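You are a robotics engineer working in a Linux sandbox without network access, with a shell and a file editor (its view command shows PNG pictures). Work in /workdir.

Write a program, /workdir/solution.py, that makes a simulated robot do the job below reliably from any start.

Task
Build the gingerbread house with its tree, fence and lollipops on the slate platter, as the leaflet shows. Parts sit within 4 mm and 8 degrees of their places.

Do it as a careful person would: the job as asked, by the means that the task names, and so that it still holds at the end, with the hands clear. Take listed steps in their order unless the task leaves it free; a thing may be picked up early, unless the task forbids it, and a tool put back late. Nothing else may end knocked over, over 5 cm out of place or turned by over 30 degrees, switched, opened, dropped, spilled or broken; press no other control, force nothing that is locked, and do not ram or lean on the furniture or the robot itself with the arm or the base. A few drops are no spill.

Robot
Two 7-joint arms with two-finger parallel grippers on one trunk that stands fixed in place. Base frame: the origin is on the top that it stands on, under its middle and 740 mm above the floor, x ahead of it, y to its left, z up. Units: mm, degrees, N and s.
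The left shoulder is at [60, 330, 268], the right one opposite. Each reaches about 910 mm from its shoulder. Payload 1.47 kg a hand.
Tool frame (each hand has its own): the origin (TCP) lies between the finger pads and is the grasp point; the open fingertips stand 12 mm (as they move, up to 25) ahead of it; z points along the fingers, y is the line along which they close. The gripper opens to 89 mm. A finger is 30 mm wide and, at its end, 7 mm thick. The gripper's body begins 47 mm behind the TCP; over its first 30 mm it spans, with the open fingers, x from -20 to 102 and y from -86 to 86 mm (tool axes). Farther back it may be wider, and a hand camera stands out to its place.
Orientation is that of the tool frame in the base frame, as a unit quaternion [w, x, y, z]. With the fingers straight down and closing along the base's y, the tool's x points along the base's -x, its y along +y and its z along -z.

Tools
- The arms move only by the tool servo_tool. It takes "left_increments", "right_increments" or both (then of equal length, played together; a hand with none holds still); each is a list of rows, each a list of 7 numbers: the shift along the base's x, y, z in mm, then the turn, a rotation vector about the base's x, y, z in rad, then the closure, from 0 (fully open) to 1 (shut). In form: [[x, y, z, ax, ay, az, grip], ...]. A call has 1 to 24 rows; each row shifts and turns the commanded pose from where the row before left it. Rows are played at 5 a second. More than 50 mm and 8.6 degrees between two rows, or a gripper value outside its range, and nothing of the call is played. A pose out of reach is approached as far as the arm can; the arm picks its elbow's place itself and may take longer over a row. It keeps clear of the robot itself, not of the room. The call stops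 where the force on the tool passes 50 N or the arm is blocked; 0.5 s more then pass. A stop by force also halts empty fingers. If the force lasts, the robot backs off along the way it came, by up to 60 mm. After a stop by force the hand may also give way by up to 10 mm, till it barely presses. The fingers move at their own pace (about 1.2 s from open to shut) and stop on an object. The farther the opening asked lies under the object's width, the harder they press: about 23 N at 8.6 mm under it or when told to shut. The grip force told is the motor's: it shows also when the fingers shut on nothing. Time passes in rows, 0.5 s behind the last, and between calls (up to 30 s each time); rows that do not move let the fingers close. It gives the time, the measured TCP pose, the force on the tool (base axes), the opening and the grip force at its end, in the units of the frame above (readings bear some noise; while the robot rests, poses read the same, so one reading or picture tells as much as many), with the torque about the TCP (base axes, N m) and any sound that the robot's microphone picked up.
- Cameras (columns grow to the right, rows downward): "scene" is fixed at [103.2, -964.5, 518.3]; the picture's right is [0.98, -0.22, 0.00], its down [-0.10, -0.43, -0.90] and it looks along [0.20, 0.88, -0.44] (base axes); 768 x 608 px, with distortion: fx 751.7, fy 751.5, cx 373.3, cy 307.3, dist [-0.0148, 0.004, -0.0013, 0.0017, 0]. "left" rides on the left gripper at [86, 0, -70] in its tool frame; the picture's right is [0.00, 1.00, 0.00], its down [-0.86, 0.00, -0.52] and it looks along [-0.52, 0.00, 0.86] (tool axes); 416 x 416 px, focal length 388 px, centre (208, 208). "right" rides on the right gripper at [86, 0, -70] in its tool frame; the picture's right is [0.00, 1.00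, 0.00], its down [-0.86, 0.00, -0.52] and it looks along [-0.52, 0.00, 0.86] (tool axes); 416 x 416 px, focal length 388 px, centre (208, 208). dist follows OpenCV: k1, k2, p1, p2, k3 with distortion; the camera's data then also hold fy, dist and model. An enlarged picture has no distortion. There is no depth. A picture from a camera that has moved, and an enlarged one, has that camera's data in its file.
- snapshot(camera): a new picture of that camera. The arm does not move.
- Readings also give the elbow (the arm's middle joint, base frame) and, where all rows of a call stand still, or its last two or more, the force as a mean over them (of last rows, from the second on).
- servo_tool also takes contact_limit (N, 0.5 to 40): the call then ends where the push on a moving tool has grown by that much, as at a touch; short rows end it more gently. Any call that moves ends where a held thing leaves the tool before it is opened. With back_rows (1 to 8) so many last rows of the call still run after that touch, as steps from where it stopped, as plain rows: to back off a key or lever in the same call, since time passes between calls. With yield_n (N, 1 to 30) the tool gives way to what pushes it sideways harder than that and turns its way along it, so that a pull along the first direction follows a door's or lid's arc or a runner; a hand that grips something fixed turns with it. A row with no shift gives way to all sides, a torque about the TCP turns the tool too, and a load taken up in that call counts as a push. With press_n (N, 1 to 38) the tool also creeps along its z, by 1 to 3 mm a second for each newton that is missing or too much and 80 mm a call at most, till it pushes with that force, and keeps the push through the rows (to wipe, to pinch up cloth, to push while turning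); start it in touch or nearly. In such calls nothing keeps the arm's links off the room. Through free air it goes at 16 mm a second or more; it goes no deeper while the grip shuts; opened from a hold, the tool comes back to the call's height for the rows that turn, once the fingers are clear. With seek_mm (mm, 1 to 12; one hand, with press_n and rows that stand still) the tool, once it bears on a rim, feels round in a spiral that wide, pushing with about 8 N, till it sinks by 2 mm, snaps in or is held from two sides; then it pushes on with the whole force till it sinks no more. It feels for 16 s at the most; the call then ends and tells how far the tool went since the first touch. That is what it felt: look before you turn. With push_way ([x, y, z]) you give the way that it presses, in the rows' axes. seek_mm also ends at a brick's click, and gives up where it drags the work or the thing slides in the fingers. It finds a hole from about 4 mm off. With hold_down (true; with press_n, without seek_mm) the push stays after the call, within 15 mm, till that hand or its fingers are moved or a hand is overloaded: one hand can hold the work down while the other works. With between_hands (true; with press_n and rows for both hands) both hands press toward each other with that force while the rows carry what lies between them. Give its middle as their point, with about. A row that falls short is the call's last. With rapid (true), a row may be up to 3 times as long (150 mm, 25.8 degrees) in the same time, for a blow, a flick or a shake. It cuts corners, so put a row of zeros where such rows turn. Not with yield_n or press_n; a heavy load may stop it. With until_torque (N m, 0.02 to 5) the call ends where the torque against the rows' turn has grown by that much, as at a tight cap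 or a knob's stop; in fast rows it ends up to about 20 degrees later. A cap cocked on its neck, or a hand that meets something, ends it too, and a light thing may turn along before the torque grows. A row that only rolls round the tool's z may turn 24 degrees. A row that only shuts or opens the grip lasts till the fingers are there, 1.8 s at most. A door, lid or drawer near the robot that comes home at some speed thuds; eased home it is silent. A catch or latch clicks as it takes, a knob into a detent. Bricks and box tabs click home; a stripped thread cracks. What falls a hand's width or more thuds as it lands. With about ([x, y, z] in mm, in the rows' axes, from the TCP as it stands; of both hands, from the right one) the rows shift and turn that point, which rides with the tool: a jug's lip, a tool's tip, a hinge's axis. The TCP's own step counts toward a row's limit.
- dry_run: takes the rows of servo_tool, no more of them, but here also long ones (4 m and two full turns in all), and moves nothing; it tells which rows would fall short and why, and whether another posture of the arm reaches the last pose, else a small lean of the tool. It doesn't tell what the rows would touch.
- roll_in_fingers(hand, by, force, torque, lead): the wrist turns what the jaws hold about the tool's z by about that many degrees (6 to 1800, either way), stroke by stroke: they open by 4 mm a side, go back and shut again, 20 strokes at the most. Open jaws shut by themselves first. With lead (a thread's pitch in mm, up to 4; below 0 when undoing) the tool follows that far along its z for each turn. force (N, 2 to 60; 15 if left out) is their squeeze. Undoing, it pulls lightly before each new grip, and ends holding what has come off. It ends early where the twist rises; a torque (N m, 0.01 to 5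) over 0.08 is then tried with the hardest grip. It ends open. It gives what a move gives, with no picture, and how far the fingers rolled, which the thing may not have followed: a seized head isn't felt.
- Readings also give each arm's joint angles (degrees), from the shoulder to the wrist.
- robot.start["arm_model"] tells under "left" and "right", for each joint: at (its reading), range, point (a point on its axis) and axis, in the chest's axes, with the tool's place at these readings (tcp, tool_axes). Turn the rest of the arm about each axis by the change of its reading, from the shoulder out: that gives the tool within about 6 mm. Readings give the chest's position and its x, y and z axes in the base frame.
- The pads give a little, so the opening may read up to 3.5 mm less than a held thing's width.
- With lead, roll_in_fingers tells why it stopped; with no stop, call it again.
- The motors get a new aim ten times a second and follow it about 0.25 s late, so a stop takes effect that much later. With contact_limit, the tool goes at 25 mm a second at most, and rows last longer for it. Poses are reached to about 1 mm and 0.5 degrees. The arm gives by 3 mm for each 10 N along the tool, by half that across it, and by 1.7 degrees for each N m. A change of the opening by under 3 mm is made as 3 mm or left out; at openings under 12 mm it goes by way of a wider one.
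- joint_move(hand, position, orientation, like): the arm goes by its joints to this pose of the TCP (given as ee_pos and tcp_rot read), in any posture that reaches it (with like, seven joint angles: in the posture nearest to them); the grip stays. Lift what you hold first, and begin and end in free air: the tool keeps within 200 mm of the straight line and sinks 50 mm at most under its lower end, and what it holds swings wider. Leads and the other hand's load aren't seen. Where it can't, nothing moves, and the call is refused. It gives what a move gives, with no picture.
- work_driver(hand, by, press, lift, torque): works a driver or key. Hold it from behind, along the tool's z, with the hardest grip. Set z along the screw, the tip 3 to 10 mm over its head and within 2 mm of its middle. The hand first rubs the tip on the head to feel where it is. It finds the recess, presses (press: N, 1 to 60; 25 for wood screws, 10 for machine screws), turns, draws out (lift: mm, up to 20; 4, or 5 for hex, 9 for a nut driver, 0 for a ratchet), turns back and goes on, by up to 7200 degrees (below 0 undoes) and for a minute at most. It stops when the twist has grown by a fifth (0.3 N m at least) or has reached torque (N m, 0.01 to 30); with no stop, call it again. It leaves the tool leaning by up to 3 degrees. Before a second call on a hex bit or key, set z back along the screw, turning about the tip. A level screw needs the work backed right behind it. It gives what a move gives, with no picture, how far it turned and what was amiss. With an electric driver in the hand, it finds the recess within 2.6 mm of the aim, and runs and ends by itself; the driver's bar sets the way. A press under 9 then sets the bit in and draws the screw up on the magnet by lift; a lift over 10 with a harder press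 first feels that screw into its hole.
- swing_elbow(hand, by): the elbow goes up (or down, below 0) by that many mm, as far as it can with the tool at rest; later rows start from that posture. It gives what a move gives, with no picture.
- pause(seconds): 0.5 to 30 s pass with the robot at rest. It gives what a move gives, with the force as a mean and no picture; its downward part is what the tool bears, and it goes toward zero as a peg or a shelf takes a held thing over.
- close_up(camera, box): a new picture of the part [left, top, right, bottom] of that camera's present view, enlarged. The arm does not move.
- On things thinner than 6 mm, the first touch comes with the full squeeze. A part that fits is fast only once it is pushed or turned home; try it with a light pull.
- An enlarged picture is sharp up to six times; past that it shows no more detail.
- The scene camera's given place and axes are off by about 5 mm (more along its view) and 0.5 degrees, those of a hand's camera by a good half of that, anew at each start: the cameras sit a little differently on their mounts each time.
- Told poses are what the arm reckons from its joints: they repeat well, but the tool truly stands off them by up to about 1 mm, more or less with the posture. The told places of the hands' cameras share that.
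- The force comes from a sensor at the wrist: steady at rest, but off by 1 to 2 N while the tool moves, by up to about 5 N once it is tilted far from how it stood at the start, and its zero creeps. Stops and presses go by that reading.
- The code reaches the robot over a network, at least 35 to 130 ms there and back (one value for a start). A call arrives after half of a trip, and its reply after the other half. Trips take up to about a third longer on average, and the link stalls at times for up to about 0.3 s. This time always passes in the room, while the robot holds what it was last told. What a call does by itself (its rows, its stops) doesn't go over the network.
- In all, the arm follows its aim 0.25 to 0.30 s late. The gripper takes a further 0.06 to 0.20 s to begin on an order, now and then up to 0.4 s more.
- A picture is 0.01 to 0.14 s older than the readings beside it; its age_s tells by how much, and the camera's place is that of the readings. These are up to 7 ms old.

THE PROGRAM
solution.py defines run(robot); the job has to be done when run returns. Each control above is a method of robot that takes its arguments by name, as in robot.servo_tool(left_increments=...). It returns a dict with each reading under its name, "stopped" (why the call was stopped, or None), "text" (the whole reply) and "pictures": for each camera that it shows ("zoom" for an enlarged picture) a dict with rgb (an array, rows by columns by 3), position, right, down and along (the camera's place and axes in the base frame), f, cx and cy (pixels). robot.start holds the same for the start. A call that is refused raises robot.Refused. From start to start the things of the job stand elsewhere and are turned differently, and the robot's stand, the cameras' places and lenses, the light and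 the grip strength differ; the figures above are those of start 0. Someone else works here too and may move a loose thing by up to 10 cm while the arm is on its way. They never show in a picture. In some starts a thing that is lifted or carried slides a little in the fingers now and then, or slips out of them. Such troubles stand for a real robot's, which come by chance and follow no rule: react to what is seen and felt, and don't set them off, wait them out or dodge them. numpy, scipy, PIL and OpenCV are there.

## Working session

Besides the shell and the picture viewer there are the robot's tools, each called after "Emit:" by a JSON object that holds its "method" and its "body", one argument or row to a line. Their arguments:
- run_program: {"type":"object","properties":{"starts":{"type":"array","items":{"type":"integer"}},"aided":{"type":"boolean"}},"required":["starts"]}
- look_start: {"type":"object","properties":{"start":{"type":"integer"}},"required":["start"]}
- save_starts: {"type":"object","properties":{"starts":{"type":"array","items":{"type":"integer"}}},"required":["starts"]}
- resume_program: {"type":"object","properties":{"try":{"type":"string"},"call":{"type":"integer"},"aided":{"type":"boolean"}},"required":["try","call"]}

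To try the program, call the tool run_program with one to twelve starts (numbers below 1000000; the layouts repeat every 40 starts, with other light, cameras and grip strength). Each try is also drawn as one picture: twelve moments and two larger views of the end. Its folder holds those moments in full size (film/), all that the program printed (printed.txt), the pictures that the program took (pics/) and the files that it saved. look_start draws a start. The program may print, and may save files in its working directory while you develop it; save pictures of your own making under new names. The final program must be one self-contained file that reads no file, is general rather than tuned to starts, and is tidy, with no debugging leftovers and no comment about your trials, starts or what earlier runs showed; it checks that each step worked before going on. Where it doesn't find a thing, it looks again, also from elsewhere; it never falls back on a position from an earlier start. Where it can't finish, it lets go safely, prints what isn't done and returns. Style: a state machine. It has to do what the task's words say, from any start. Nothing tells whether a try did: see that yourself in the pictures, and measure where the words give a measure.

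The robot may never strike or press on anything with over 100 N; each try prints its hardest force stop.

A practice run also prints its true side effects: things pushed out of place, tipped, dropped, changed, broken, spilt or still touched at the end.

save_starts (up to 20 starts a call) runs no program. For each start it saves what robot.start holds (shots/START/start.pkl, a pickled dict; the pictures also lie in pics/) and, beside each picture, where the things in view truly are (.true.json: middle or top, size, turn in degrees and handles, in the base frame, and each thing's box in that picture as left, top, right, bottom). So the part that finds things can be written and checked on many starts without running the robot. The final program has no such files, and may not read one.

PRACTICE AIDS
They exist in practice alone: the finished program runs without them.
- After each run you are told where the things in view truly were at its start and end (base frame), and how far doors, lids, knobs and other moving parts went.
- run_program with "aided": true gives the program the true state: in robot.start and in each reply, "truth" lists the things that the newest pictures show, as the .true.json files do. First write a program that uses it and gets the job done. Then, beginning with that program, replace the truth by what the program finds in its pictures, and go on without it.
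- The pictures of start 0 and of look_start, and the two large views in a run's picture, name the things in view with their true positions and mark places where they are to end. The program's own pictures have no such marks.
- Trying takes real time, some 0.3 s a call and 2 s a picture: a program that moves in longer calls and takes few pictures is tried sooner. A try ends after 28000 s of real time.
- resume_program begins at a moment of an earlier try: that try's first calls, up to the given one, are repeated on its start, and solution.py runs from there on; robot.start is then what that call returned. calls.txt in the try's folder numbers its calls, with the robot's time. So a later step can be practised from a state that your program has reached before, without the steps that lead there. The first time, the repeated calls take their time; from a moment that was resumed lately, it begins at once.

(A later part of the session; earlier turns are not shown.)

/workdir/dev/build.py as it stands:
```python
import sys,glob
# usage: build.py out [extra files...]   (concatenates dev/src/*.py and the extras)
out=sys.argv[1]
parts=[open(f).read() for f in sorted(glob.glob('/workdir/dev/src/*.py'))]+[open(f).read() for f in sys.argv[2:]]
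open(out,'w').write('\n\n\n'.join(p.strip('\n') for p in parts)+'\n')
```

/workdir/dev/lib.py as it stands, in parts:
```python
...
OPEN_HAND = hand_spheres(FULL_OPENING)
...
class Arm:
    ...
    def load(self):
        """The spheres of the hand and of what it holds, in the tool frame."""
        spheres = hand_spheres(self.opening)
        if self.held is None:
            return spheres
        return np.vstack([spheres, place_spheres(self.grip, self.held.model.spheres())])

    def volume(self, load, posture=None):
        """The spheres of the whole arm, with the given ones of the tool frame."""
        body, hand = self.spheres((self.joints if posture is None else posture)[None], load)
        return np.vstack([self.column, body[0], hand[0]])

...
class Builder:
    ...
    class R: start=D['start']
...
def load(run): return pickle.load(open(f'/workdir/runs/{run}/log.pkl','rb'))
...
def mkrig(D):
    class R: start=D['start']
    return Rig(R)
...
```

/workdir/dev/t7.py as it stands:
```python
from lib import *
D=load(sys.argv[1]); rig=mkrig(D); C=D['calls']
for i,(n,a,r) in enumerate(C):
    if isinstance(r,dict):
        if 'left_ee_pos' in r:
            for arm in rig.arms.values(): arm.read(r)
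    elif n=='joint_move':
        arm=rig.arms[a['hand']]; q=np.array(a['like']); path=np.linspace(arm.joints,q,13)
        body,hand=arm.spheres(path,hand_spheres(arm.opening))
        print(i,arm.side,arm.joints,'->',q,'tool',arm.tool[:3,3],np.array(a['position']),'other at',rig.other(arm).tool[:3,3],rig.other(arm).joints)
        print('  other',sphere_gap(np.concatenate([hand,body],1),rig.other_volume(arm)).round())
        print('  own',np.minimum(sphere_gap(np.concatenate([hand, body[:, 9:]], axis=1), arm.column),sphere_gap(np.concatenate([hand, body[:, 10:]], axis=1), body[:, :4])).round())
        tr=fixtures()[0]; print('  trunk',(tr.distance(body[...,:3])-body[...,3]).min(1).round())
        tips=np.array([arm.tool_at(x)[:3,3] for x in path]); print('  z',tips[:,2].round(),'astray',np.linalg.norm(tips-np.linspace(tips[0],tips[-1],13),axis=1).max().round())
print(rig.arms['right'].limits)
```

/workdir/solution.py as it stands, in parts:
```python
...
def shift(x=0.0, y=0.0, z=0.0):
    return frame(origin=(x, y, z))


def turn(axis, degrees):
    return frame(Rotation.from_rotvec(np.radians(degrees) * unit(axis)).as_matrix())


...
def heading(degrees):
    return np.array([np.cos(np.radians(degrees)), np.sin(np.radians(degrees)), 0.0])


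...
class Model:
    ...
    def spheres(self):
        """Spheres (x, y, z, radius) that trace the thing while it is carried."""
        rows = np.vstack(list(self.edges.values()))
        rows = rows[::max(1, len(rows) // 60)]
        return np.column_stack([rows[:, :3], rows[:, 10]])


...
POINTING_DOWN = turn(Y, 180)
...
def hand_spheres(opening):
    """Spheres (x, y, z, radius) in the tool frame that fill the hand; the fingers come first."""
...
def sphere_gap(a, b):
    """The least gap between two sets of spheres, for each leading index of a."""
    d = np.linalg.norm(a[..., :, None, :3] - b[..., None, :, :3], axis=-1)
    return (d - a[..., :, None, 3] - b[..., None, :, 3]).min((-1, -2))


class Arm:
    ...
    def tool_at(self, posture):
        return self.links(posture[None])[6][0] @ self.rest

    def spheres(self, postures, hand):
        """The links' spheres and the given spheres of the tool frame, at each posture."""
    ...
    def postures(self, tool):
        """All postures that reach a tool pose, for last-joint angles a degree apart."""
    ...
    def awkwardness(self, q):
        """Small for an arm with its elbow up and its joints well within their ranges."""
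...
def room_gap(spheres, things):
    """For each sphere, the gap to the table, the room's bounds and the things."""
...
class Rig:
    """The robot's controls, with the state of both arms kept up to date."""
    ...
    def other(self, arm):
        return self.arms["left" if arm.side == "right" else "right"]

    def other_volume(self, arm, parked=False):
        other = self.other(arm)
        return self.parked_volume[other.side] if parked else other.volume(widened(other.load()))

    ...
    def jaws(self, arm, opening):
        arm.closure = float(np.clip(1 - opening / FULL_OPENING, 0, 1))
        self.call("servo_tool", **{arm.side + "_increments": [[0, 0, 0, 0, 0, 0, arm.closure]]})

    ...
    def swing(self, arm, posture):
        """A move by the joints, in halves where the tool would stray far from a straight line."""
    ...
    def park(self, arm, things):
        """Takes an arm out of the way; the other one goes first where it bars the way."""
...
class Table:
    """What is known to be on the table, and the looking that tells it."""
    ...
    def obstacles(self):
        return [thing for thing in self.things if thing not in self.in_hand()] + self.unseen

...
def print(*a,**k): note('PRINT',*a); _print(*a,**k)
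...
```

Emit:
{"method": "run_program", "body": {
  "starts": [10,0,3,4],
  "aided": true
}}

```text
start 10: the program ran to its end; ended at 934 s after 605 calls; force stops 0; side effects: none; picture: runs/019_start10/film.png
truly, at the start (base frame, mm): slate platter middle [415.0, -314.0, 12.0], turned -96.0 degrees; gingerbread side wall middle [383.0, -75.0, 36.0], turned -89.0 degrees; gingerbread side wall middle [421.0, -74.0, 36.0], turned -89.0 degrees; gingerbread door gable middle [459.0, -74.0, 52.0], turned -89.0 degrees; gingerbread back gable middle [497.0, -73.0, 52.0], turned -89.0 degrees; gingerbread roof panel middle [282.0, -70.0, 11.0], turned -177.0 degrees; gingerbread roof panel middle [76.0, -531.0, 11.0], turned -15.0 degrees; striped candy stick middle [214.0, -252.0, 12.0], turned 5.0 degrees; forked tree biscuit middle [453.0, -534.0, 37.0], turned -93.0 degrees; pointed tree biscuit middle [491.0, -536.0, 45.0], turned -93.0 degrees; fence biscuit middle [415.0, -532.0, 26.0], turned -93.0 degrees; orange lollipop middle [266.0, -199.0, 6.0], turned 139.0 degrees; orange lollipop middle [241.0, -366.0, 6.0], turned 13.0 degrees; wall biscuit holder middle [440.0, -74.0, 9.0], turned -89.0 degrees; garden biscuit holder middle [434.0, -533.0, 12.0], turned -93.0 degrees; green biscuit cutter middle [380.0, 130.0, 16.0], turned 25.0 degrees
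truly, at the end (base frame, mm): slate platter middle [415.0, -314.0, 12.0], turned -96.0 degrees; gingerbread side wall middle [435.0, -308.0, 40.0], turned -6.0 degrees; gingerbread side wall middle [442.0, -236.0, 40.0], turned 174.0 degrees; gingerbread door gable middle [403.0, -268.0, 56.0], turned -96.0 degrees; gingerbread back gable middle [474.0, -276.0, 56.0], turned -96.0 degrees; gingerbread roof panel middle [441.0, -240.0, 90.0], turned 84.0 degrees; gingerbread roof panel middle [436.0, -304.0, 90.0], turned 84.0 degrees; striped candy stick middle [439.0, -272.0, 107.0], turned 84.0 degrees; forked tree biscuit middle [442.0, -396.0, 41.0], turned -97.0 degrees; pointed tree biscuit middle [441.0, -396.0, 49.0], turned -6.0 degrees; fence biscuit middle [356.0, -383.0, 30.0], turned -96.0 degrees; orange lollipop middle [361.0, -226.0, 38.0], turned 35.0 degrees; orange lollipop middle [352.0, -302.0, 38.0], turned 155.0 degrees; teal biscuit cutter middle [390.0, 400.0, 16.0], turned 48.0 degrees; stoneware crock middle [360.0, 265.0, 22.0], turned -90.0 degrees; white biscuit cutter middle [485.0, 335.0, 16.0], turned 71.0 degrees
candy stick: no free way for the right arm
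candy stick: no free way for the right arm
pointed tree: the part did not go home
fence: the part did not go home
left lollipop: the part does not line up with its place

start 0: the program ran to its end; ended at 823 s after 529 calls; force stops 0; side effects: none; picture: runs/019_start0/film.png
truly, at the start (base frame, mm): slate platter middle [383.0, -109.0, 12.0], turned -90.0 degrees; gingerbread side wall middle [360.0, 117.0, 36.0], turned -96.0 degrees; gingerbread side wall middle [398.0, 113.0, 36.0], turned -96.0 degrees; gingerbread door gable middle [435.0, 108.0, 52.0], turned -96.0 degrees; gingerbread back gable middle [473.0, 104.0, 52.0], turned -96.0 degrees; gingerbread roof panel middle [109.0, 56.0, 11.0], turned -175.0 degrees; gingerbread roof panel middle [233.0, -358.0, 11.0], turned 91.0 degrees; striped candy stick middle [215.0, -131.0, 12.0], turned -21.0 degrees; forked tree biscuit middle [424.0, -332.0, 37.0], turned -90.0 degrees; pointed tree biscuit middle [462.0, -332.0, 45.0], turned -90.0 degrees; fence biscuit middle [386.0, -332.0, 26.0], turned -90.0 degrees; orange lollipop middle [489.0, -454.0, 6.0], turned 160.0 degrees; orange lollipop middle [217.0, -240.0, 6.0], turned 144.0 degrees; gingerbread leaflet middle [626.0, -91.0, 133.0], turned -86.0 degrees; wall biscuit holder middle [416.0, 110.0, 9.0], turned -96.0 degrees; stick rest middle [215.0, -131.0, 6.0], turned -111.0 degrees
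truly, at the end (base frame, mm): slate platter middle [383.0, -109.0, 12.0], turned -90.0 degrees; gingerbread side wall middle [402.0, -100.0, 40.0], turned 180.0 degrees; gingerbread side wall middle [402.0, -28.0, 40.0], turned 180.0 degrees; gingerbread door gable middle [366.0, -64.0, 56.0], turned -90.0 degrees; gingerbread back gable middle [438.0, -64.0, 56.0], turned -90.0 degrees; gingerbread roof panel middle [401.0, -32.0, 90.0], turned 90.0 degrees; gingerbread roof panel middle [401.0, -95.0, 90.0], turned -90.0 degrees; striped candy stick middle [401.0, -64.0, 107.0], turned 90.0 degrees; forked tree biscuit middle [418.0, -187.0, 41.0], turned -91.0 degrees; pointed tree biscuit middle [418.0, -188.0, 49.0], turned 0.0 degrees; fence biscuit middle [330.0, -183.0, 30.0], turned -90.0 degrees; orange lollipop middle [317.0, -22.0, 38.0], turned 21.0 degrees; orange lollipop middle [319.0, -102.0, 38.0], turned 96.0 degrees; green biscuit cutter middle [380.0, 330.0, 16.0], turned 25.0 degrees; stoneware crock middle [360.0, 465.0, 22.0], turned -90.0 degrees; purple biscuit cutter middle [260.0, 350.0, 16.0], turned -90.0 degrees
left lollipop: the part does not line up with its place

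start 3: the program ran to its end; ended at 1774 s after 882 calls; force stops 0; side effects: none; picture: runs/019_start3/film.png
truly, at the start (base frame, mm): slate platter middle [404.0, -117.0, 12.0], turned -99.0 degrees; gingerbread side wall middle [357.0, 139.0, 36.0], turned -89.0 degrees; gingerbread side wall middle [395.0, 140.0, 36.0], turned -89.0 degrees; gingerbread door gable middle [433.0, 141.0, 52.0], turned -89.0 degrees; gingerbread back gable middle [471.0, 141.0, 52.0], turned -89.0 degrees; gingerbread roof panel middle [238.0, 152.0, 11.0], turned 73.0 degrees; gingerbread roof panel middle [201.0, -239.0, 11.0], turned 148.0 degrees; striped candy stick middle [233.0, 3.0, 12.0], turned -8.0 degrees; forked tree biscuit middle [384.0, -375.0, 37.0], turned -83.0 degrees; pointed tree biscuit middle [422.0, -371.0, 45.0], turned -83.0 degrees; fence biscuit middle [346.0, -380.0, 26.0], turned -83.0 degrees; orange lollipop middle [111.0, -98.0, 6.0], turned 51.0 degrees; orange lollipop middle [238.0, -361.0, 6.0], turned -64.0 degrees; gingerbread leaflet middle [626.0, -97.0, 133.0], turned -89.0 degrees; garden biscuit holder middle [365.0, -377.0, 12.0], turned -83.0 degrees; wall biscuit holder middle [414.0, 140.0, 9.0], turned -89.0 degrees
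truly, at the end (base frame, mm): slate platter middle [404.0, -117.0, 12.0], turned -99.0 degrees; gingerbread side wall middle [422.0, -111.0, 40.0], turned 171.0 degrees; gingerbread side wall middle [433.0, -40.0, 40.0], turned 171.0 degrees; gingerbread door gable middle [392.0, -70.0, 56.0], turned -99.0 degrees; gingerbread back gable middle [463.0, -81.0, 56.0], turned -99.0 degrees; gingerbread roof panel middle [433.0, -45.0, 90.0], turned -99.0 degrees; gingerbread roof panel middle [424.0, -107.0, 90.0], turned -99.0 degrees; striped candy stick middle [429.0, -76.0, 107.0], turned -99.0 degrees; forked tree biscuit middle [426.0, -200.0, 41.0], turned -99.0 degrees; pointed tree biscuit middle [426.0, -200.0, 49.0], turned 171.0 degrees; fence biscuit middle [341.0, -183.0, 30.0], turned -99.0 degrees; orange lollipop middle [354.0, -26.0, 38.0], turned 51.0 degrees; garden biscuit holder middle [366.0, -377.0, 12.0], turned -83.0 degrees; green biscuit cutter middle [380.0, 330.0, 16.0], turned 25.0 degrees; stoneware crock middle [360.0, 465.0, 22.0], turned -90.0 degrees; purple biscuit cutter middle [260.0, 350.0, 16.0], turned -90.0 degrees
left lollipop: the part has left the fingers
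left lollipop: the part has left the fingers
right lollipop: no free way for the right arm
right lollipop: no free way for the right arm
right lollipop: no free way for the right arm
right lollipop: no free way for the right arm
right lollipop: no free way for the right arm
right lollipop: no free way for the right arm
right lollipop: no free way for the right arm
right lollipop: no free way for the right arm

start 4: the program ran to its end; ended at 972 s after 640 calls; force stops 0; side effects: lollipop is still touched; picture: runs/019_start4/film.png
truly, at the start (base frame, mm): slate platter middle [370.0, -110.0, 12.0], turned -90.0 degrees; gingerbread side wall middle [331.0, 145.0, 36.0], turned -105.0 degrees; gingerbread side wall middle [368.0, 136.0, 36.0], turned -105.0 degrees; gingerbread door gable middle [405.0, 126.0, 52.0], turned -105.0 degrees; gingerbread back gable middle [441.0, 116.0, 52.0], turned -105.0 degrees; gingerbread roof panel middle [186.0, -233.0, 11.0], turned 122.0 degrees; striped candy stick middle [243.0, -73.0, 12.0], turned -9.0 degrees; forked tree biscuit middle [424.0, -332.0, 37.0], turned -90.0 degrees; pointed tree biscuit middle [462.0, -332.0, 45.0], turned -90.0 degrees; fence biscuit middle [386.0, -332.0, 26.0], turned -90.0 degrees; orange lollipop middle [314.0, -418.0, 6.0], turned 22.0 degrees; orange lollipop middle [474.0, -234.0, 6.0], turned -127.0 degrees; gingerbread leaflet middle [628.0, -65.0, 133.0], turned -90.0 degrees; wall biscuit holder middle [386.0, 131.0, 9.0], turned -105.0 degrees; garden biscuit holder middle [405.0, -332.0, 12.0], turned -90.0 degrees; stick rest middle [243.0, -73.0, 6.0], turned -99.0 degrees
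truly, at the end (base frame, mm): slate platter middle [370.0, -110.0, 12.0], turned -90.0 degrees; gingerbread side wall middle [387.0, -101.0, 40.0], turned 180.0 degrees; gingerbread side wall middle [387.0, -29.0, 40.0], turned 180.0 degrees; gingerbread door gable middle [351.0, -64.0, 56.0], turned -90.0 degrees; gingerbread back gable middle [423.0, -65.0, 56.0], turned -90.0 degrees; gingerbread roof panel middle [386.0, -33.0, 90.0], turned -90.0 degrees; gingerbread roof panel middle [388.0, -96.0, 90.0], turned 90.0 degrees; striped candy stick middle [387.0, -64.0, 107.0], turned -90.0 degrees; forked tree biscuit middle [405.0, -188.0, 41.0], turned -89.0 degrees; pointed tree biscuit middle [405.0, -189.0, 49.0], turned -179.0 degrees; fence biscuit middle [318.0, -185.0, 30.0], turned -89.0 degrees; orange lollipop middle [307.0, -33.0, 37.0], turned 21.0 degrees; orange lollipop middle [474.0, -234.0, 6.0], turned -127.0 degrees; stick rest middle [243.0, -73.0, 6.0], turned -99.0 degrees; wall biscuit holder middle [388.0, 130.0, 9.0], turned -104.0 degrees; gingerbread leaflet middle [628.0, -65.0, 133.0], turned -90.0 degrees
right roof: no free way for the right arm
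right roof: no free way for the right arm
right roof: no free way for the right arm
right roof: no free way for the right arm
right roof: the part did not go home
left lollipop: the part did not go home
left lollipop: the part did not go home
left lollipop: the part did not go home
left lollipop: the part did not go home
left lollipop: the part did not go home
left lollipop: the part did not go home
left lollipop: the part did not go home
left lollipop: the part did not go home
```

```bash
cd /workdir; grep -B9 -A2 'PRINT' runs/019_start10/notes.txt | cut -c1-165 | head -90
```

```text
 251  436    fit#29 [64, 65] P m0.89/210 [-0.1  0.3] | roof m0.65/133 [ 0.4 -0.3 -0.2] [0.5 0.1 0.1]
 251  436 insert open 16.0 squeeze 4.1 misfit 1.3 0.5 cpu 0
 257  442    fit#30 [66, 67] P m0.87/331 [-0.1 -0.2] | roof m0.75/213 [ 0.5 -1.5 -1. ] [-0.3 -0.3  0.3]
 259  447 check  misfit 2.0 0.2 cpu 0
 259  447 == candy stick right cost 2.9
 262  450 REFUSED joint_move it found no way there; nothing moved
 264  452 REFUSED joint_move it found no way there; nothing moved
 266  454 REFUSED joint_move it found no way there; nothing moved
 269  458 REFUSED joint_move it found no way there; nothing moved
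 269  458 PRINT candy stick: no free way for the right arm
 283  487    fit#31 [68, 69, 70, 71] P m0.94/1034 [ 0.3 -1.5]
 283  487    fit#32 [68, 69, 70, 71] wall ra m0.96/127 [3.2 0.2 0. ] [-0.   0.  -0.1]
--
 289  498 REFUSED joint_move it found no way there; nothing moved
 291  500 REFUSED joint_move it found no way there; nothing moved
 295  506    fit#46 [72] candy s m0.75/257 [-0.5  0.6 -0. ] [-0.8 -0.1 -0.1]
 298  513 pick open 12.0 squeeze 10.5 cpu 0
 300  514 REFUSED joint_move it found no way there; nothing moved
 301  514 REFUSED joint_move it found no way there; nothing moved
 304  517 REFUSED joint_move it found no way there; nothing moved
 307  521 REFUSED joint_move it found no way there; nothing moved
 307  521 carry open 11.6 squeeze 10.8 cpu 1
 307  521 PRINT candy stick: no free way for the right arm
 310  526 carry open 11.6 squeeze 10.9 cpu 0
 315  534    fit#47 [73, 74] P m0.86/527 [-1.1 -0.1] | candy s m0.78/355 [ 4.  -0.  -1.5] [ 0.   0.3 -0.3]
--
 386  628    fit#58 [93, 94] P m0.91/397 [ 0.3 -0.3] | pointed m0.72/164 [-0.2 -0.6 -0.5] [ 0.3 -0.3  0.2]
 391  632    fit#59 [95, 96] P m0.88/382 [ 0.1 -0.1] | pointed m0.52/156 [4.3 0.3 7.8] [-0.5  1.8  0.6]
 396  636    fit#60 [97, 98] P m0.90/413 [0.  0.1] | pointed m0.61/164 [-0.3 -0.3  0.3] [ 0.2 -1.1 -0.1]
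 396  636 align open 5.2 squeeze 26.7 cpu 1
 402  648    fit#61 [99, 100] P m0.86/414 [ 0. -0.] | pointed m0.42/103 [ 0.6 -0.2  3.4] [ 0.1  0.5 -0.1]
 402  648    fit#62 [99, 100] P m0.85/415 [-0.  0.] | pointed m0.42/104 [ 9.7 -0.3  5.7] [ 0.2  7.4 -0.1]
 402  648    fit#63 [99, 100] P m0.86/414 [ 0.1 -0.1] | pointed m0.44/105 [-10.6   0.    5.4] [ -0.2 -10.3   0.5]
 406  660    fit#64 [99, 100, 101] P m0.86/498 [0.2 0. ] | pointed m0.67/212 [-3.  -0.1 -4.3] [ 0.2 -1.1  0.1]
 406  660 insert open 5.2 squeeze 26.7 misfit 29.2 0.8 cpu 4
 406  660 PRINT pointed tree: the part did not go home
 411  669 carry open 5.2 squeeze 26.7 cpu 0
 417  677    fit#65 [102, 103] P m0.91/456 [-0.4 -0.5] | pointed m0.81/176 [-0.5  0.5 -0.5] [-0.  -0.2 -0.4]
--
 437  708 == fence right cost 0.2
 441  713    fit#69 [110] fence m0.85/119 [-3.5 -0.7 -0. ] [0.1 0.2 1.5]
 444  719 pick open 5.6 squeeze 27.0 cpu 0
 446  722 carry open 5.6 squeeze 27.2 cpu 0
 452  730    fit#70 [111, 112] P m0.93/433 [0.6 0.1] | fence m0.73/123 [-0.1  0.   0.4] [ 0.2  0.  -0.5]
 457  734    fit#71 [113, 114] P m0.93/390 [-0.  -0.1] | fence m0.79/127 [ 0.3 -0.  -0.1] [ 0.3 -0.3  0.2]
 457  734 align open 5.6 squeeze 27.4 cpu 1
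 462  740    fit#72 [115, 116] P m0.93/361 [ 0.1 -0. ] | fence m0.75/123 [-0.2  0.1  0.6] [-0.5  0.5  0. ]
 462  740 insert open 5.6 squeeze 27.6 misfit 4.5 0.7 cpu 0
 462  740 PRINT fence: the part did not go home
 467  747 carry open 5.6 squeeze 27.0 cpu 0
 473  755    fit#73 [117, 118] P m0.94/436 [0.1 0.2] | fence m0.72/129 [ 0.1 -0.1 -0.6] [ 0.1 -0.2  0.1]
--
 515  813    fit#79 [128, 129] P m0.80/391 [-0.2 -0.1] | lollipo m0.47/80 [ 0.4 -0.6 -0.3] [ 0.5  0.2 -0.1]
 515  813    fit#80 [128, 129] P m0.81/390 [-0.3  0. ] | lollipo m0.48/105 [ 4.4 -1.6 -2.1] [ 1.4 -1.9  1.3]
 515  813    fit#81 [128, 129] P m0.80/393 [-0.  -0.1] | lollipo m0.56/78 [-4.7  0.3  0.5] [-0.2 -3.3  0. ]
 520  818    fit#82 [130, 131] P m0.87/260 [ 0.1 -0.1] | lollipo m0.47/75 [-0.   0.2  0.9] [-0.2 -0.1  0. ]
 520  818    fit#83 [130, 131] P m0.87/260 [ 0.1 -0.1] | lollipo m0.52/85 [3.8 0.4 0.2] [-0.3 -1.   0.1]
 525  822    fit#84 [132, 133] P m0.80/432 [0.  0.1] | lollipo m0.47/85 [ 0. -0. -1.] [ 0.1 -0.2  0.1]
 525  822    fit#85 [132, 133] P m0.80/429 [-0.3  0.1] | lollipo m0.52/99 [ 5.9 -2.7 -1.1] [2.4 2.5 1.2]
 530  827    fit#86 [134, 135] P m0.74/341 [0.2 0.2] | lollipo m0.51/94 [0.5 0.1 1.1] [-0.1  4.1 -0.8]
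 531  828 align open 18.3 squeeze 3.1 cpu 3
 531  828 PRINT left lollipop: the part does not line up with its place
 535  834 carry open 18.3 squeeze 3.3 cpu 0
 540  841    fit#87 [136, 137] P m0.81/456 [0.4 0.2] | lollipo m0.37/122 [0.1 0.1 1.6] [0.1 0.9 2.4]
```

```bash
cd /workdir/dev; python3 t7.py 019_start10 | grep -v '^ *[\[]' | awk 'NR%5==1' | cut -c1-200 | head -12; echo;  python3 t7.py 019_start4 | head -10 | cut -c1-200;python3 t7.py 019_start4 | awk 'NR%5==1' | cut -c1-170 | sed -n 3,12p; echo; python3 t7.py 019_start3 | head -5 | cut -c1-200; python3 t7.py 019_start3 | awk 'NR%5==1' | cut -c1-170 | sed -n 2,8p
```

```text
261 right [-33.3 -14.4  26.1 140.7 -41.1  23.1  -9.1] -> [ -46.28  -35.35   52.64  160.16 -142.86  -49.6    59.3 ] tool [ 547.3 -417.2  246.2] [ 214.13 -251.93  103.89] other at [360.  378.9 400.2] [ 
263 right [ -40.6  -26.9   41.7  152.3 -102.6  -20.4   32.5] -> [ -46.28  -35.35   52.64  160.16 -142.86  -49.6    59.3 ] tool [ 448.  -209.8  185.2] [ 214.13 -251.93  103.89] other at [360.  378.9 40
265 right [-54.6 -48.4  17.4 171.  -91.  -23.8  58.9] -> [ -46.28  -35.35   52.64  160.16 -142.86  -49.6    59.3 ] tool [ 398.4 -419.4  229.9] [ 214.13 -251.93  103.89] other at [360.  379.  400.1] [ 
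268 right [ -83.1  -42.    30.6  159.1 -123.7  -54.7   58.7] -> [ -46.28  -35.35   52.64  160.16 -142.86  -49.6    59.3 ] tool [ 321.8 -399.8  192.9] [ 214.13 -251.93  103.89] other at [359.9 379.3 40
287 right [ -42.6  -46.1   38.4  134.1 -121.6  -29.1 -130.8] -> [ -47.29  -35.17   52.22  160.58 -142.29  -49.53 -122.72] tool [ 477.2 -196.   371.3] [ 214.47 -253.35  102.88] other at [359.9 379.1 40
288 right [ -42.6  -46.1   38.4  134.1 -121.6  -29.1 -130.8] -> [ -47.29  -35.17   52.22  160.58 -142.29  -49.53 -122.72] tool [ 477.2 -196.   371.3] [ 214.47 -253.35  102.88] other at [359.9 379.1 40
290 right [ -58.2  -63.    16.9  170.7 -105.2  -31.6 -108.5] -> [ -47.29  -35.17   52.22  160.58 -142.29  -49.53 -122.72] tool [ 374.  -408.   262.4] [ 214.47 -253.35  102.88] other at [359.9 378.9 40
299 right [ -39.3  -19.    54.   160.4 -152.1  -34.  -105.8] -> [-10.17 -14.02  21.23 148.68 -60.91  16.41 -33.3 ] tool [ 213.8 -251.7   63.3] [ 514.72 -249.55  191.8 ] other at [359.9 379.1 400.1] [ 
300 right [ -39.3  -19.    54.   160.4 -152.1  -34.  -105.8] -> [-10.17 -14.02  21.23 148.68 -60.91  16.41 -33.3 ] tool [ 213.8 -251.7   63.3] [ 514.72 -249.55  191.8 ] other at [359.9 379.1 400.1] [ 
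303 right [ -24.   -19.2   36.8  163.3 -122.2  -19.6  -77.4] -> [  2.93 -27.77  10.08 127.05 -29.46  33.12 -25.98] tool [ 298.  -186.6   75. ] [ 549.94 -245.59  470.82] other at [359.9 379.1 400.1] [ 
306 right [ -29.4  -41.6   38.5  104.2  -88.7   25.3 -101.1] -> [ -73.58  -17.42   32.74  123.12 -101.92  -15.73  -61.71] tool [ 464.  -125.   786.3] [ 556.7  -558.95  410.63] other at [359.9 379.1 40
575 right [-35.  -13.6  -1.8 166.   24.3  53.8  23.1] -> [ -25.24  -22.18   -2.5   172.55   73.53   51.34 -141.44] tool [ 244.1 -386.1   49.4] [ 342.54 -316.69   96.13] other at [359.7 379.9 399.6] [ 

153 right [ 53.2 -18.8  12.1 142.5 -24.8 123.4  -0.4] -> [ -3.99 -28.26  -3.01 171.   -13.33  79.04  16.39] tool [ 194.5 -285.1  296.1] [ 127.45 -386.26   92.86] other at [424.5 -66.3 171.4] [ 44.5  1
  other [ 72.  56.  50.  54.  68.  74.  73.  75.  85. 102. 122. 145. 168.]
  own [29. 25. 26. 30. 29. 26. 22. 18. 15. 11.  9.  5.  5.]
  trunk [ 66.  63.  90. 116. 140. 163. 185. 190. 189. 189. 188. 188. 188.]
  z [296. 277. 259. 240. 222. 204. 187. 170. 153. 137. 122. 107.  93.] astray 34.0
237 right [ 81.5 -26.6 -36.  159.7 118.  -19.2 -94.3] -> [ 21.11 -11.29  -2.22 151.62  54.5   40.94 -23.86] tool [ 343.7 -162.1  124.5] [ 388.27 -126.41  131.51] other at [360.3 380.3 400.4] [ -7.8 -3
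  other [395. 402. 410. 418. 426. 435. 444. 443. 443. 446. 450. 452. 456.]
  own [ 84.  96. 109. 116. 118. 121. 123. 126. 128. 130. 132. 134. 136.]
  trunk [142. 152. 161. 171. 182. 192. 203. 200. 198. 196. 194. 192. 191.]
  z [125. 136. 147. 157. 164. 169. 171. 170. 166. 159. 151. 142. 132.] astray 77.0
238 right [ 81.5 -26.6 -36.  159.7 118.  -19.2 -94.3] -> [ 21.11 -11.29  -2.22 151.62  54.5   40.94 -23.86] tool [ 343.7 -162.1  124.5] [ 388.27 -126.41  131.51] other at
239 right [ 81.5 -26.6 -36.  159.7 118.  -19.2 -94.3] -> [ 48.28 -14.84 -29.82 149.26  84.7   18.71 -77.41] tool [ 343.7 -162.1  124.5] [ 484.37 -162.49  185.62] other at
242 right [ -1.6 -28.8 -37.9 147.7 108.8 -53.9 -94.5] -> [  7.48 -21.8  -23.63 149.27  87.08 -15.96 -66.24] tool [ 151.3 -686.8  246.3] [ 445.87 -575.43  252.97] other at
244 right [ -1.5 -28.3 -37.8 147.7 108.5 -54.  -94.1] -> [ 17.8  -22.17 -33.66 149.58  84.51 -17.69 -64.35] tool [ 152.5 -687.4  246.1] [ 447.84 -573.69  238.2 ] other at
245 right [ -1.5 -28.3 -37.8 147.7 108.5 -54.  -94.1] -> [ 17.8  -22.17 -33.66 149.58  84.51 -17.69 -64.35] tool [ 152.5 -687.4  246.1] [ 447.84 -573.69  238.2 ] other at
248 right [ 41.3 -30.3 -33.8 143.7  94.1 -15.8 -54.6] -> [ 95.58 -41.93 -39.36 137.82  74.37  31.13   5.36] tool [ 527.9 -398.5  310.8] [289.11  78.44 470.91] other at [3
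249 right [ 41.3 -30.3 -33.8 143.7  94.1 -15.8 -54.6] -> [ 35.69 -18.22 -33.99 146.78 112.06  22.77 -57.32] tool [ 527.9 -398.5  310.8] [ 537.78 -275.07  237.  ] other at
251 right [ 40.8 -30.6 -33.9 143.9  93.5 -15.1 -54.1] -> [-10.04 -12.57  28.16 150.84  60.27  46.08 -27.67] tool [ 527.9 -399.7  311.1] [ 388.27 -126.41  131.51] other at
252 right [ 40.8 -30.6 -33.9 143.9  93.5 -15.1 -54.1] -> [-10.04 -12.57  28.16 150.84  60.27  46.08 -27.67] tool [ 527.9 -399.7  311.1] [ 388.27 -126.41  131.51] other at
253 right [ 40.8 -30.6 -33.9 143.9  93.5 -15.1 -54.1] -> [ 10.2  -18.09 -19.94 137.59  68.52  23.1  -49.31] tool [ 527.9 -399.7  311.1] [ 571.71 -389.48  319.81] other at

174 right [ 53.8 -39.3   4.7 137.2 -28.3 125.3 -37.4] -> [ 69.66 -21.99  10.13 146.   -22.91 121.14 -15.74] tool [ 205.3 -309.5  360.8] [ 171.45 -264.76  281.67] other at [393.3 -67.9 180. ] [ 50.   1
  other [ 79.  71.  65.  62.  60.  61.  65.  70.  77.  86.  95. 106. 114.]
  own [54. 50. 46. 43. 39. 36. 33. 29. 26. 22. 18. 14. 11.]
  trunk [68. 60. 51. 83. 75. 66. 58. 50. 78. 71. 65. 59. 53.]
  z [361. 354. 347. 340. 333. 327. 320. 313. 307. 300. 294. 288. 282.] astray 9.0
251 left [ 69.2  32.1   3.3 101.9  14.9  45.   89.5] -> [  49.24   29.04   -0.22   57.86  -19.4    66.45 -115.35] tool [ 205.2 -236.5   65.1] [ 570.44 -159.31  419.19] ot
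539 right [-60.5 -33.1  24.8 139.3 -72.   23.6 -62.8] -> [ -87.66  -36.58   53.1   161.84 -141.07  -49.35  -98.5 ] tool [ 440.8 -631.4  422.3] [ 223.14 -368.86   97.89] o
540 right [-60.5 -33.1  24.8 139.3 -72.   23.6 -62.8] -> [ -87.66  -36.58   53.1   161.84 -141.07  -49.35  -98.5 ] tool [ 440.8 -631.4  422.3] [ 223.14 -368.86   97.89] o
542 right [-67.  -29.7  24.2 138.4 -86.9  25.5 -67.8] -> [-104.99  -45.93   43.25  171.   -135.06  -28.71  -87.07] tool [ 401.8 -690.8  413.6] [ 168.45 -509.29   85.16] o
545 right [-106.7  -33.3   37.9  148.  -126.7  -35.7  -85.8] -> [ -87.66  -36.58   53.1   161.84 -141.07  -49.35  -98.5 ] tool [ 295.4 -592.1  204.4] [ 223.14 -368.86   9
587 right [-63.2 -33.9  26.7 139.4 -70.   22.1  26. ] -> [ -87.8   -36.48   53.26  161.73 -141.06  -49.3    81.53] tool [ 440.6 -631.6  422.7] [ 223.64 -369.27   97.83] o
588 right [-63.2 -33.9  26.7 139.4 -70.   22.1  26. ] -> [ -87.8   -36.48   53.26  161.73 -141.06  -49.3    81.53] tool [ 440.6 -631.6  422.7] [ 223.64 -369.27   97.83] oException ignored on flushing sys.stdout:
BrokenPipeError: [Errno 32] Broken pipe
Traceback (most recent call last):
  File "/workdir/dev/t7.py", line 10, in <module>
    print(i,arm.side,arm.joints,'->',q,'tool',arm.tool[:3,3],np.array(a['position']),'other at',rig.other(arm).tool[:3,3],rig.other(arm).joints)
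    ~~~~~^^^^^^^^^^^^^^^^^^^^^^^^^^^^^^^^^^^^^^^^^^^^^^^^^^^^^^^^^^^^^^^^^^^^^^^^^^^^^^^^^^^^^^^^^^^^^^^^^^^^^^^^^^^^^^^^^^^^^^^^^^^^^^^^^^^^^^^
BrokenPipeError: [Errno 32] Broken pipe
```

```bash
cd /workdir/dev; cat > x/exp4.py <<'EOF'
def run(robot):
    import pickle,time
    rig=Rig(robot); rng=np.random.default_rng(3); out=[]
    table=Table(rig); things=table.obstacles()
    for a in rig.arms.values(): a.limits[5,0]=8; rig.park(a,things)
    arm=rig.arms['right']; t0=time.time(); rig.jaws(arm,30)
    while len(out)<330 and time.time()-t0<480:
        who=rng.choice(['right','right','left']) if len(out)%15==0 else arm.side
        if who!=arm.side:
            try: rig.park(arm,things)
            except Trouble: continue
            arm=rig.arms[who]; rig.jaws(arm,30)
        for _ in range(600):
            p=np.array([60,-330,0])+rng.uniform(90,230)*heading(rng.uniform(-110,110) if who=='right' else rng.uniform(10,100))+rng.uniform(60,140)*Z
            tool=shift(*p)@turn(heading(rng.uniform(0,360)),rng.uniform(0,35))@turn(Z,rng.uniform(0,360))@POINTING_DOWN
            qs=arm.postures(tool)
            if not len(qs): continue
            qs=qs[np.argsort(arm.awkwardness(qs))]; q=qs[rng.integers(min(len(qs),25))]
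            if arm.awkwardness(q[None])[0]>7: continue
            path=np.linspace(arm.joints,q,15); body,hand=arm.spheres(path,hand_spheres(30))
            if (hand[...,2]-hand[...,3]).min()<28 or room_gap(body[:,2:],things).min()<15 or room_gap(hand,things[:1]).min()<15: continue
            g=np.minimum(sphere_gap(np.concatenate([hand, body[:, 9:]], axis=1), arm.column),sphere_gap(np.concatenate([hand, body[:, 10:]], axis=1), body[:, :4]))
            o=sphere_gap(np.concatenate([hand,body],1),rig.other_volume(arm))
            g=np.minimum(g,o)
            if g.min()<-5 or g[-1]>45 or g[1:-1].min()<min(g[0],g[-1])-1: continue
            tips=np.array([arm.tool_at(x)[:3,3] for x in path])
            if np.linalg.norm(tips-np.linspace(tips[0],tips[-1],15),axis=1).max()>120 or tips[:,2].min()<min(tips[0,2],tips[-1,2])-20: continue
            break
        else:
            try: rig.park(arm,things)
            except Trouble: pass
            continue
        rec=dict(side=arm.side,a=arm.joints.copy(),b=q,o=rig.other(arm).joints.copy())
        try: rig.swing(arm,q); rec['ok']=True; rec['got']=arm.joints.copy()
        except Trouble as e: rec['ok']=False; rec['why']=str(e)
        out.append(rec)
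    pickle.dump(dict(start=robot.start,out=out),open('jm.pkl','wb')); print(len(out),sum(r['ok'] for r in out))
EOF
cd /workdir; python3 dev/build.py solution.py dev/x/exp4.py
```

```text
(no output)
```

Emit:
{"method": "run_program", "body": {
  "starts": [10],
  "aided": true
}}

```text
start 10: the program ran to its end; ended at 1005 s after 374 calls; force stops 0; side effects: none; picture: runs/020_start10/film.png
truly, at the start (base frame, mm): slate platter middle [415.0, -314.0, 12.0], turned -96.0 degrees; gingerbread side wall middle [383.0, -75.0, 36.0], turned -89.0 degrees; gingerbread side wall middle [421.0, -74.0, 36.0], turned -89.0 degrees; gingerbread door gable middle [459.0, -74.0, 52.0], turned -89.0 degrees; gingerbread back gable middle [497.0, -73.0, 52.0], turned -89.0 degrees; gingerbread roof panel middle [282.0, -70.0, 11.0], turned -177.0 degrees; gingerbread roof panel middle [76.0, -531.0, 11.0], turned -15.0 degrees; striped candy stick middle [214.0, -252.0, 12.0], turned 5.0 degrees; forked tree biscuit middle [453.0, -534.0, 37.0], turned -93.0 degrees; pointed tree biscuit middle [491.0, -536.0, 45.0], turned -93.0 degrees; fence biscuit middle [415.0, -532.0, 26.0], turned -93.0 degrees; orange lollipop middle [266.0, -199.0, 6.0], turned 139.0 degrees; orange lollipop middle [241.0, -366.0, 6.0], turned 13.0 degrees; wall biscuit holder middle [440.0, -74.0, 9.0], turned -89.0 degrees; garden biscuit holder middle [434.0, -533.0, 12.0], turned -93.0 degrees; green biscuit cutter middle [380.0, 130.0, 16.0], turned 25.0 degrees
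truly, at the end (base frame, mm): slate platter middle [415.0, -314.0, 12.0], turned -96.0 degrees; gingerbread side wall middle [383.0, -75.0, 36.0], turned -89.0 degrees; gingerbread side wall middle [421.0, -74.0, 36.0], turned -89.0 degrees; gingerbread door gable middle [459.0, -74.0, 52.0], turned -89.0 degrees; gingerbread back gable middle [497.0, -73.0, 52.0], turned -89.0 degrees; gingerbread roof panel middle [282.0, -70.0, 11.0], turned -177.0 degrees; gingerbread roof panel middle [76.0, -531.0, 11.0], turned -15.0 degrees; striped candy stick middle [214.0, -252.0, 12.0], turned 5.0 degrees; forked tree biscuit middle [453.0, -534.0, 37.0], turned -93.0 degrees; pointed tree biscuit middle [491.0, -536.0, 45.0], turned -93.0 degrees; fence biscuit middle [415.0, -532.0, 26.0], turned -93.0 degrees; orange lollipop middle [266.0, -199.0, 6.0], turned 139.0 degrees; orange lollipop middle [241.0, -366.0, 6.0], turned 13.0 degrees; stick rest middle [214.0, -252.0, 6.0], turned -85.0 degrees; orange biscuit cutter middle [295.0, 70.0, 16.0], turned -21.0 degrees; wall biscuit holder middle [440.0, -74.0, 9.0], turned -89.0 degrees
330 239
```

```bash
cd /workdir/dev; cat > t8.py <<'EOF'
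from lib import *
import collections
D=pickle.load(open('../runs/020_start10/jm.pkl','rb')); rig=mkrig(D)
by=collections.defaultdict(list)
for r in D['out']:
    arm=rig.arms[r['side']]; R=rig.arms['right']
    A=arm.volume(OPEN_HAND,r['b']); O=R.volume(OPEN_HAND,r['b'] if arm is R else r['o'])
    G={'col':slice(0,9),'sh':slice(9,11),'up':slice(11,13)}
    H={'fore':slice(19,20),'wr':slice(20,22),'fing':slice(22,56),'link':slice(56,-7),'neck':slice(-7,-3),'cam':slice(-2,None),'box':slice(-3,-2)}
    d=np.linalg.norm(A[:,None,:3]-O[None,:,:3],axis=-1)-A[:,None,3]-O[None,:,3]
    g,a,b=min((d[H[a],G[b]].min(),a,b) for a in H for b in G)
    ok='o' if r['ok'] and np.abs(r['got']-r['b']).max()<10 else 'p' if r['ok'] else 'R'
    by[(r['side'],a,b)].append((round(g),ok,round(r['b'][3])))
for k,v in sorted(by.items()): print(k,' '.join('%d%s%s'%(g,o,'' if q<168 else '(%d)'%q) for g,o,q in sorted(v)))
EOF
python3 t8.py
```

```text
('right', 'box', 'col') 19R(177) 25R(176) 27o(173) 29o(173) 31o(176) 31o(176) 33o(174) 36o(176) 38o(173) 38o(175) 41o(174) 41o(176) 42o(174)
('right', 'box', 'sh') -3R(176) 15o(173) 27o(176)
('right', 'cam', 'col') -5R(176) 0R(174) 3R(174) 4R(177) 5R(171) 5R(175) 5o(169) 6R(173) 6o(173) 7R(169) 7R(171) 8o(174) 10o(174) 10o(175) 11R 11o(171) 11o(172) 11o(174) 12o(172) 13o(168) 13o(177) 14o(171) 14o(174) 15o(170) 16o(176) 17o(170) 17o(176) 17o(176) 18o(169) 18o(174) 19o(171) 20o(174) 21o(173) 22o(175) 22o(177) 23o(176) 25o(174) 26R(177) 26o(174) 27o(172) 27o(176) 30o(169) 30o(177) 31o(175) 32o 32o 32o(173) 32o(174) 33o(168) 33o(171) 33o(172) 34o 34o(168) 34o(169) 36o(173) 36o(174) 36o(176) 36o(177) 37o 37o(175) 39o(171) 39o(172) 39o(174) 40o 40o 40o 40o(171) 41o(169) 42o(173) 44o(171)
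('right', 'cam', 'sh') 3o(168) 12o 16R 19o(169) 21o(171) 24o(168) 28o(170) 29o 29o 31o 37o 37o(173) 40o 40o
('right', 'fing', 'col') -15R(174) -12R(176) -10R(175) -8R(172) -8R(176) -7R(171) -1R(169) -1R(171) 4R(176) 5R(175) 5o(174) 6R(170) 6R(172) 6R(174) 8o(172) 9R(177) 9o(171) 13R(171) 13o(171) 13o(173) 14R(169) 14R(172) 15o(174) 16R(173) 16R(174) 17o 17o(168) 17o(175) 18R(175) 18o(171) 19o 19o 19o(177) 20o(168) 21o 21o(168) 21o(174) 21o(175) 24R(173) 25o 25o(171) 26R(174) 26o 26o(172) 28o(173) 28o(175) 31o 31o(171) 32o(169) 32o(173) 33R(174) 33o 33o(172) 34R(175) 38o(176) 39o(174) 46o(170)
('right', 'fore', 'sh') 38o(175) 42o(177)
('right', 'fore', 'up') 42o(177) 42o(177) 42o(177) 42o(177) 42o(177) 42o(177) 42o(177) 42o(177) 43o(177) 43o(177) 43o(177) 43o(177) 43o(177) 43o(177) 43o(177) 43o(177) 43o(177) 43o(177) 44o(176) 44o(176) 44o(176) 44o(176) 44o(176) 44o(176) 44o(176) 44o(176) 44o(177) 44o(177) 44o(177) 45o(176) 45o(176) 45o(176) 45o(176)
('right', 'link', 'col') -19R(175) -18R(173) -15R(175) -15R(175) -6R(176) -3R(177) -1R(175) 0R(175) 2R(176) 2o(171) 2o(176) 4o(174) 5o(173) 5o(176) 8o(174) 9o(173) 11R(173) 11o(177) 12o(173) 12o(174) 12o(176) 13o(172) 13o(172) 13o(172) 13o(173) 13o(174) 14o(177) 15o(174) 16R(175) 16o(170) 16o(170) 16o(175) 19o(170) 19o(176) 20o(175) 21o(174) 22o(172) 23o(174) 23o(176) 25o(174) 27o(173) 28o(171) 30o(176) 30o(177) 32o(176) 32o(176) 34o(177) 36o(175) 37o(176) 38o(176) 39o(177) 41o(177)
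('right', 'link', 'sh') 7o
('right', 'wr', 'sh') 9R(176) 9o(177) 10R(175) 11R(177) 12R(177) 12o(176) 12o(177) 13R(176) 14R(177) 14o(177) 14o(177) 15R(175) 15R(175) 15R(176) 16R(175) 16R(176) 16R(176) 16R(176) 17R(175) 17o(177) 17o(177) 18R(175) 18R(177) 19R(174) 19R(176) 19R(176) 19R(177) 19o(176) 20R(177) 20o(175) 21R(176) 21R(177) 21R(177) 22R(176) 22R(177) 23R(176) 24R(176) 24R(176) 25R(176) 25o(177) 26R(177) 26R(177) 26o(176) 27R(175) 27o(177) 28R(174) 28R(176) 28R(176) 28o(175) 30R(173) 30o(176) 31R(175) 31o(177) 32o(173) 32o(176) 32o(177) 33o(175) 33o(175) 33o(175) 33o(177) 34R(176) 35R(174) 35R(176) 35o(176) 35o(176) 35o(176) 36o(176) 37o(175) 37o(176) 37o(176) 37o(176) 38o(174) 38o(176) 38o(176) 38o(176) 38o(176) 38o(176) 38o(177) 38o(177) 39o(177) 40o(176) 42o(176) 42o(177) 43o(175) 44o(174)
```

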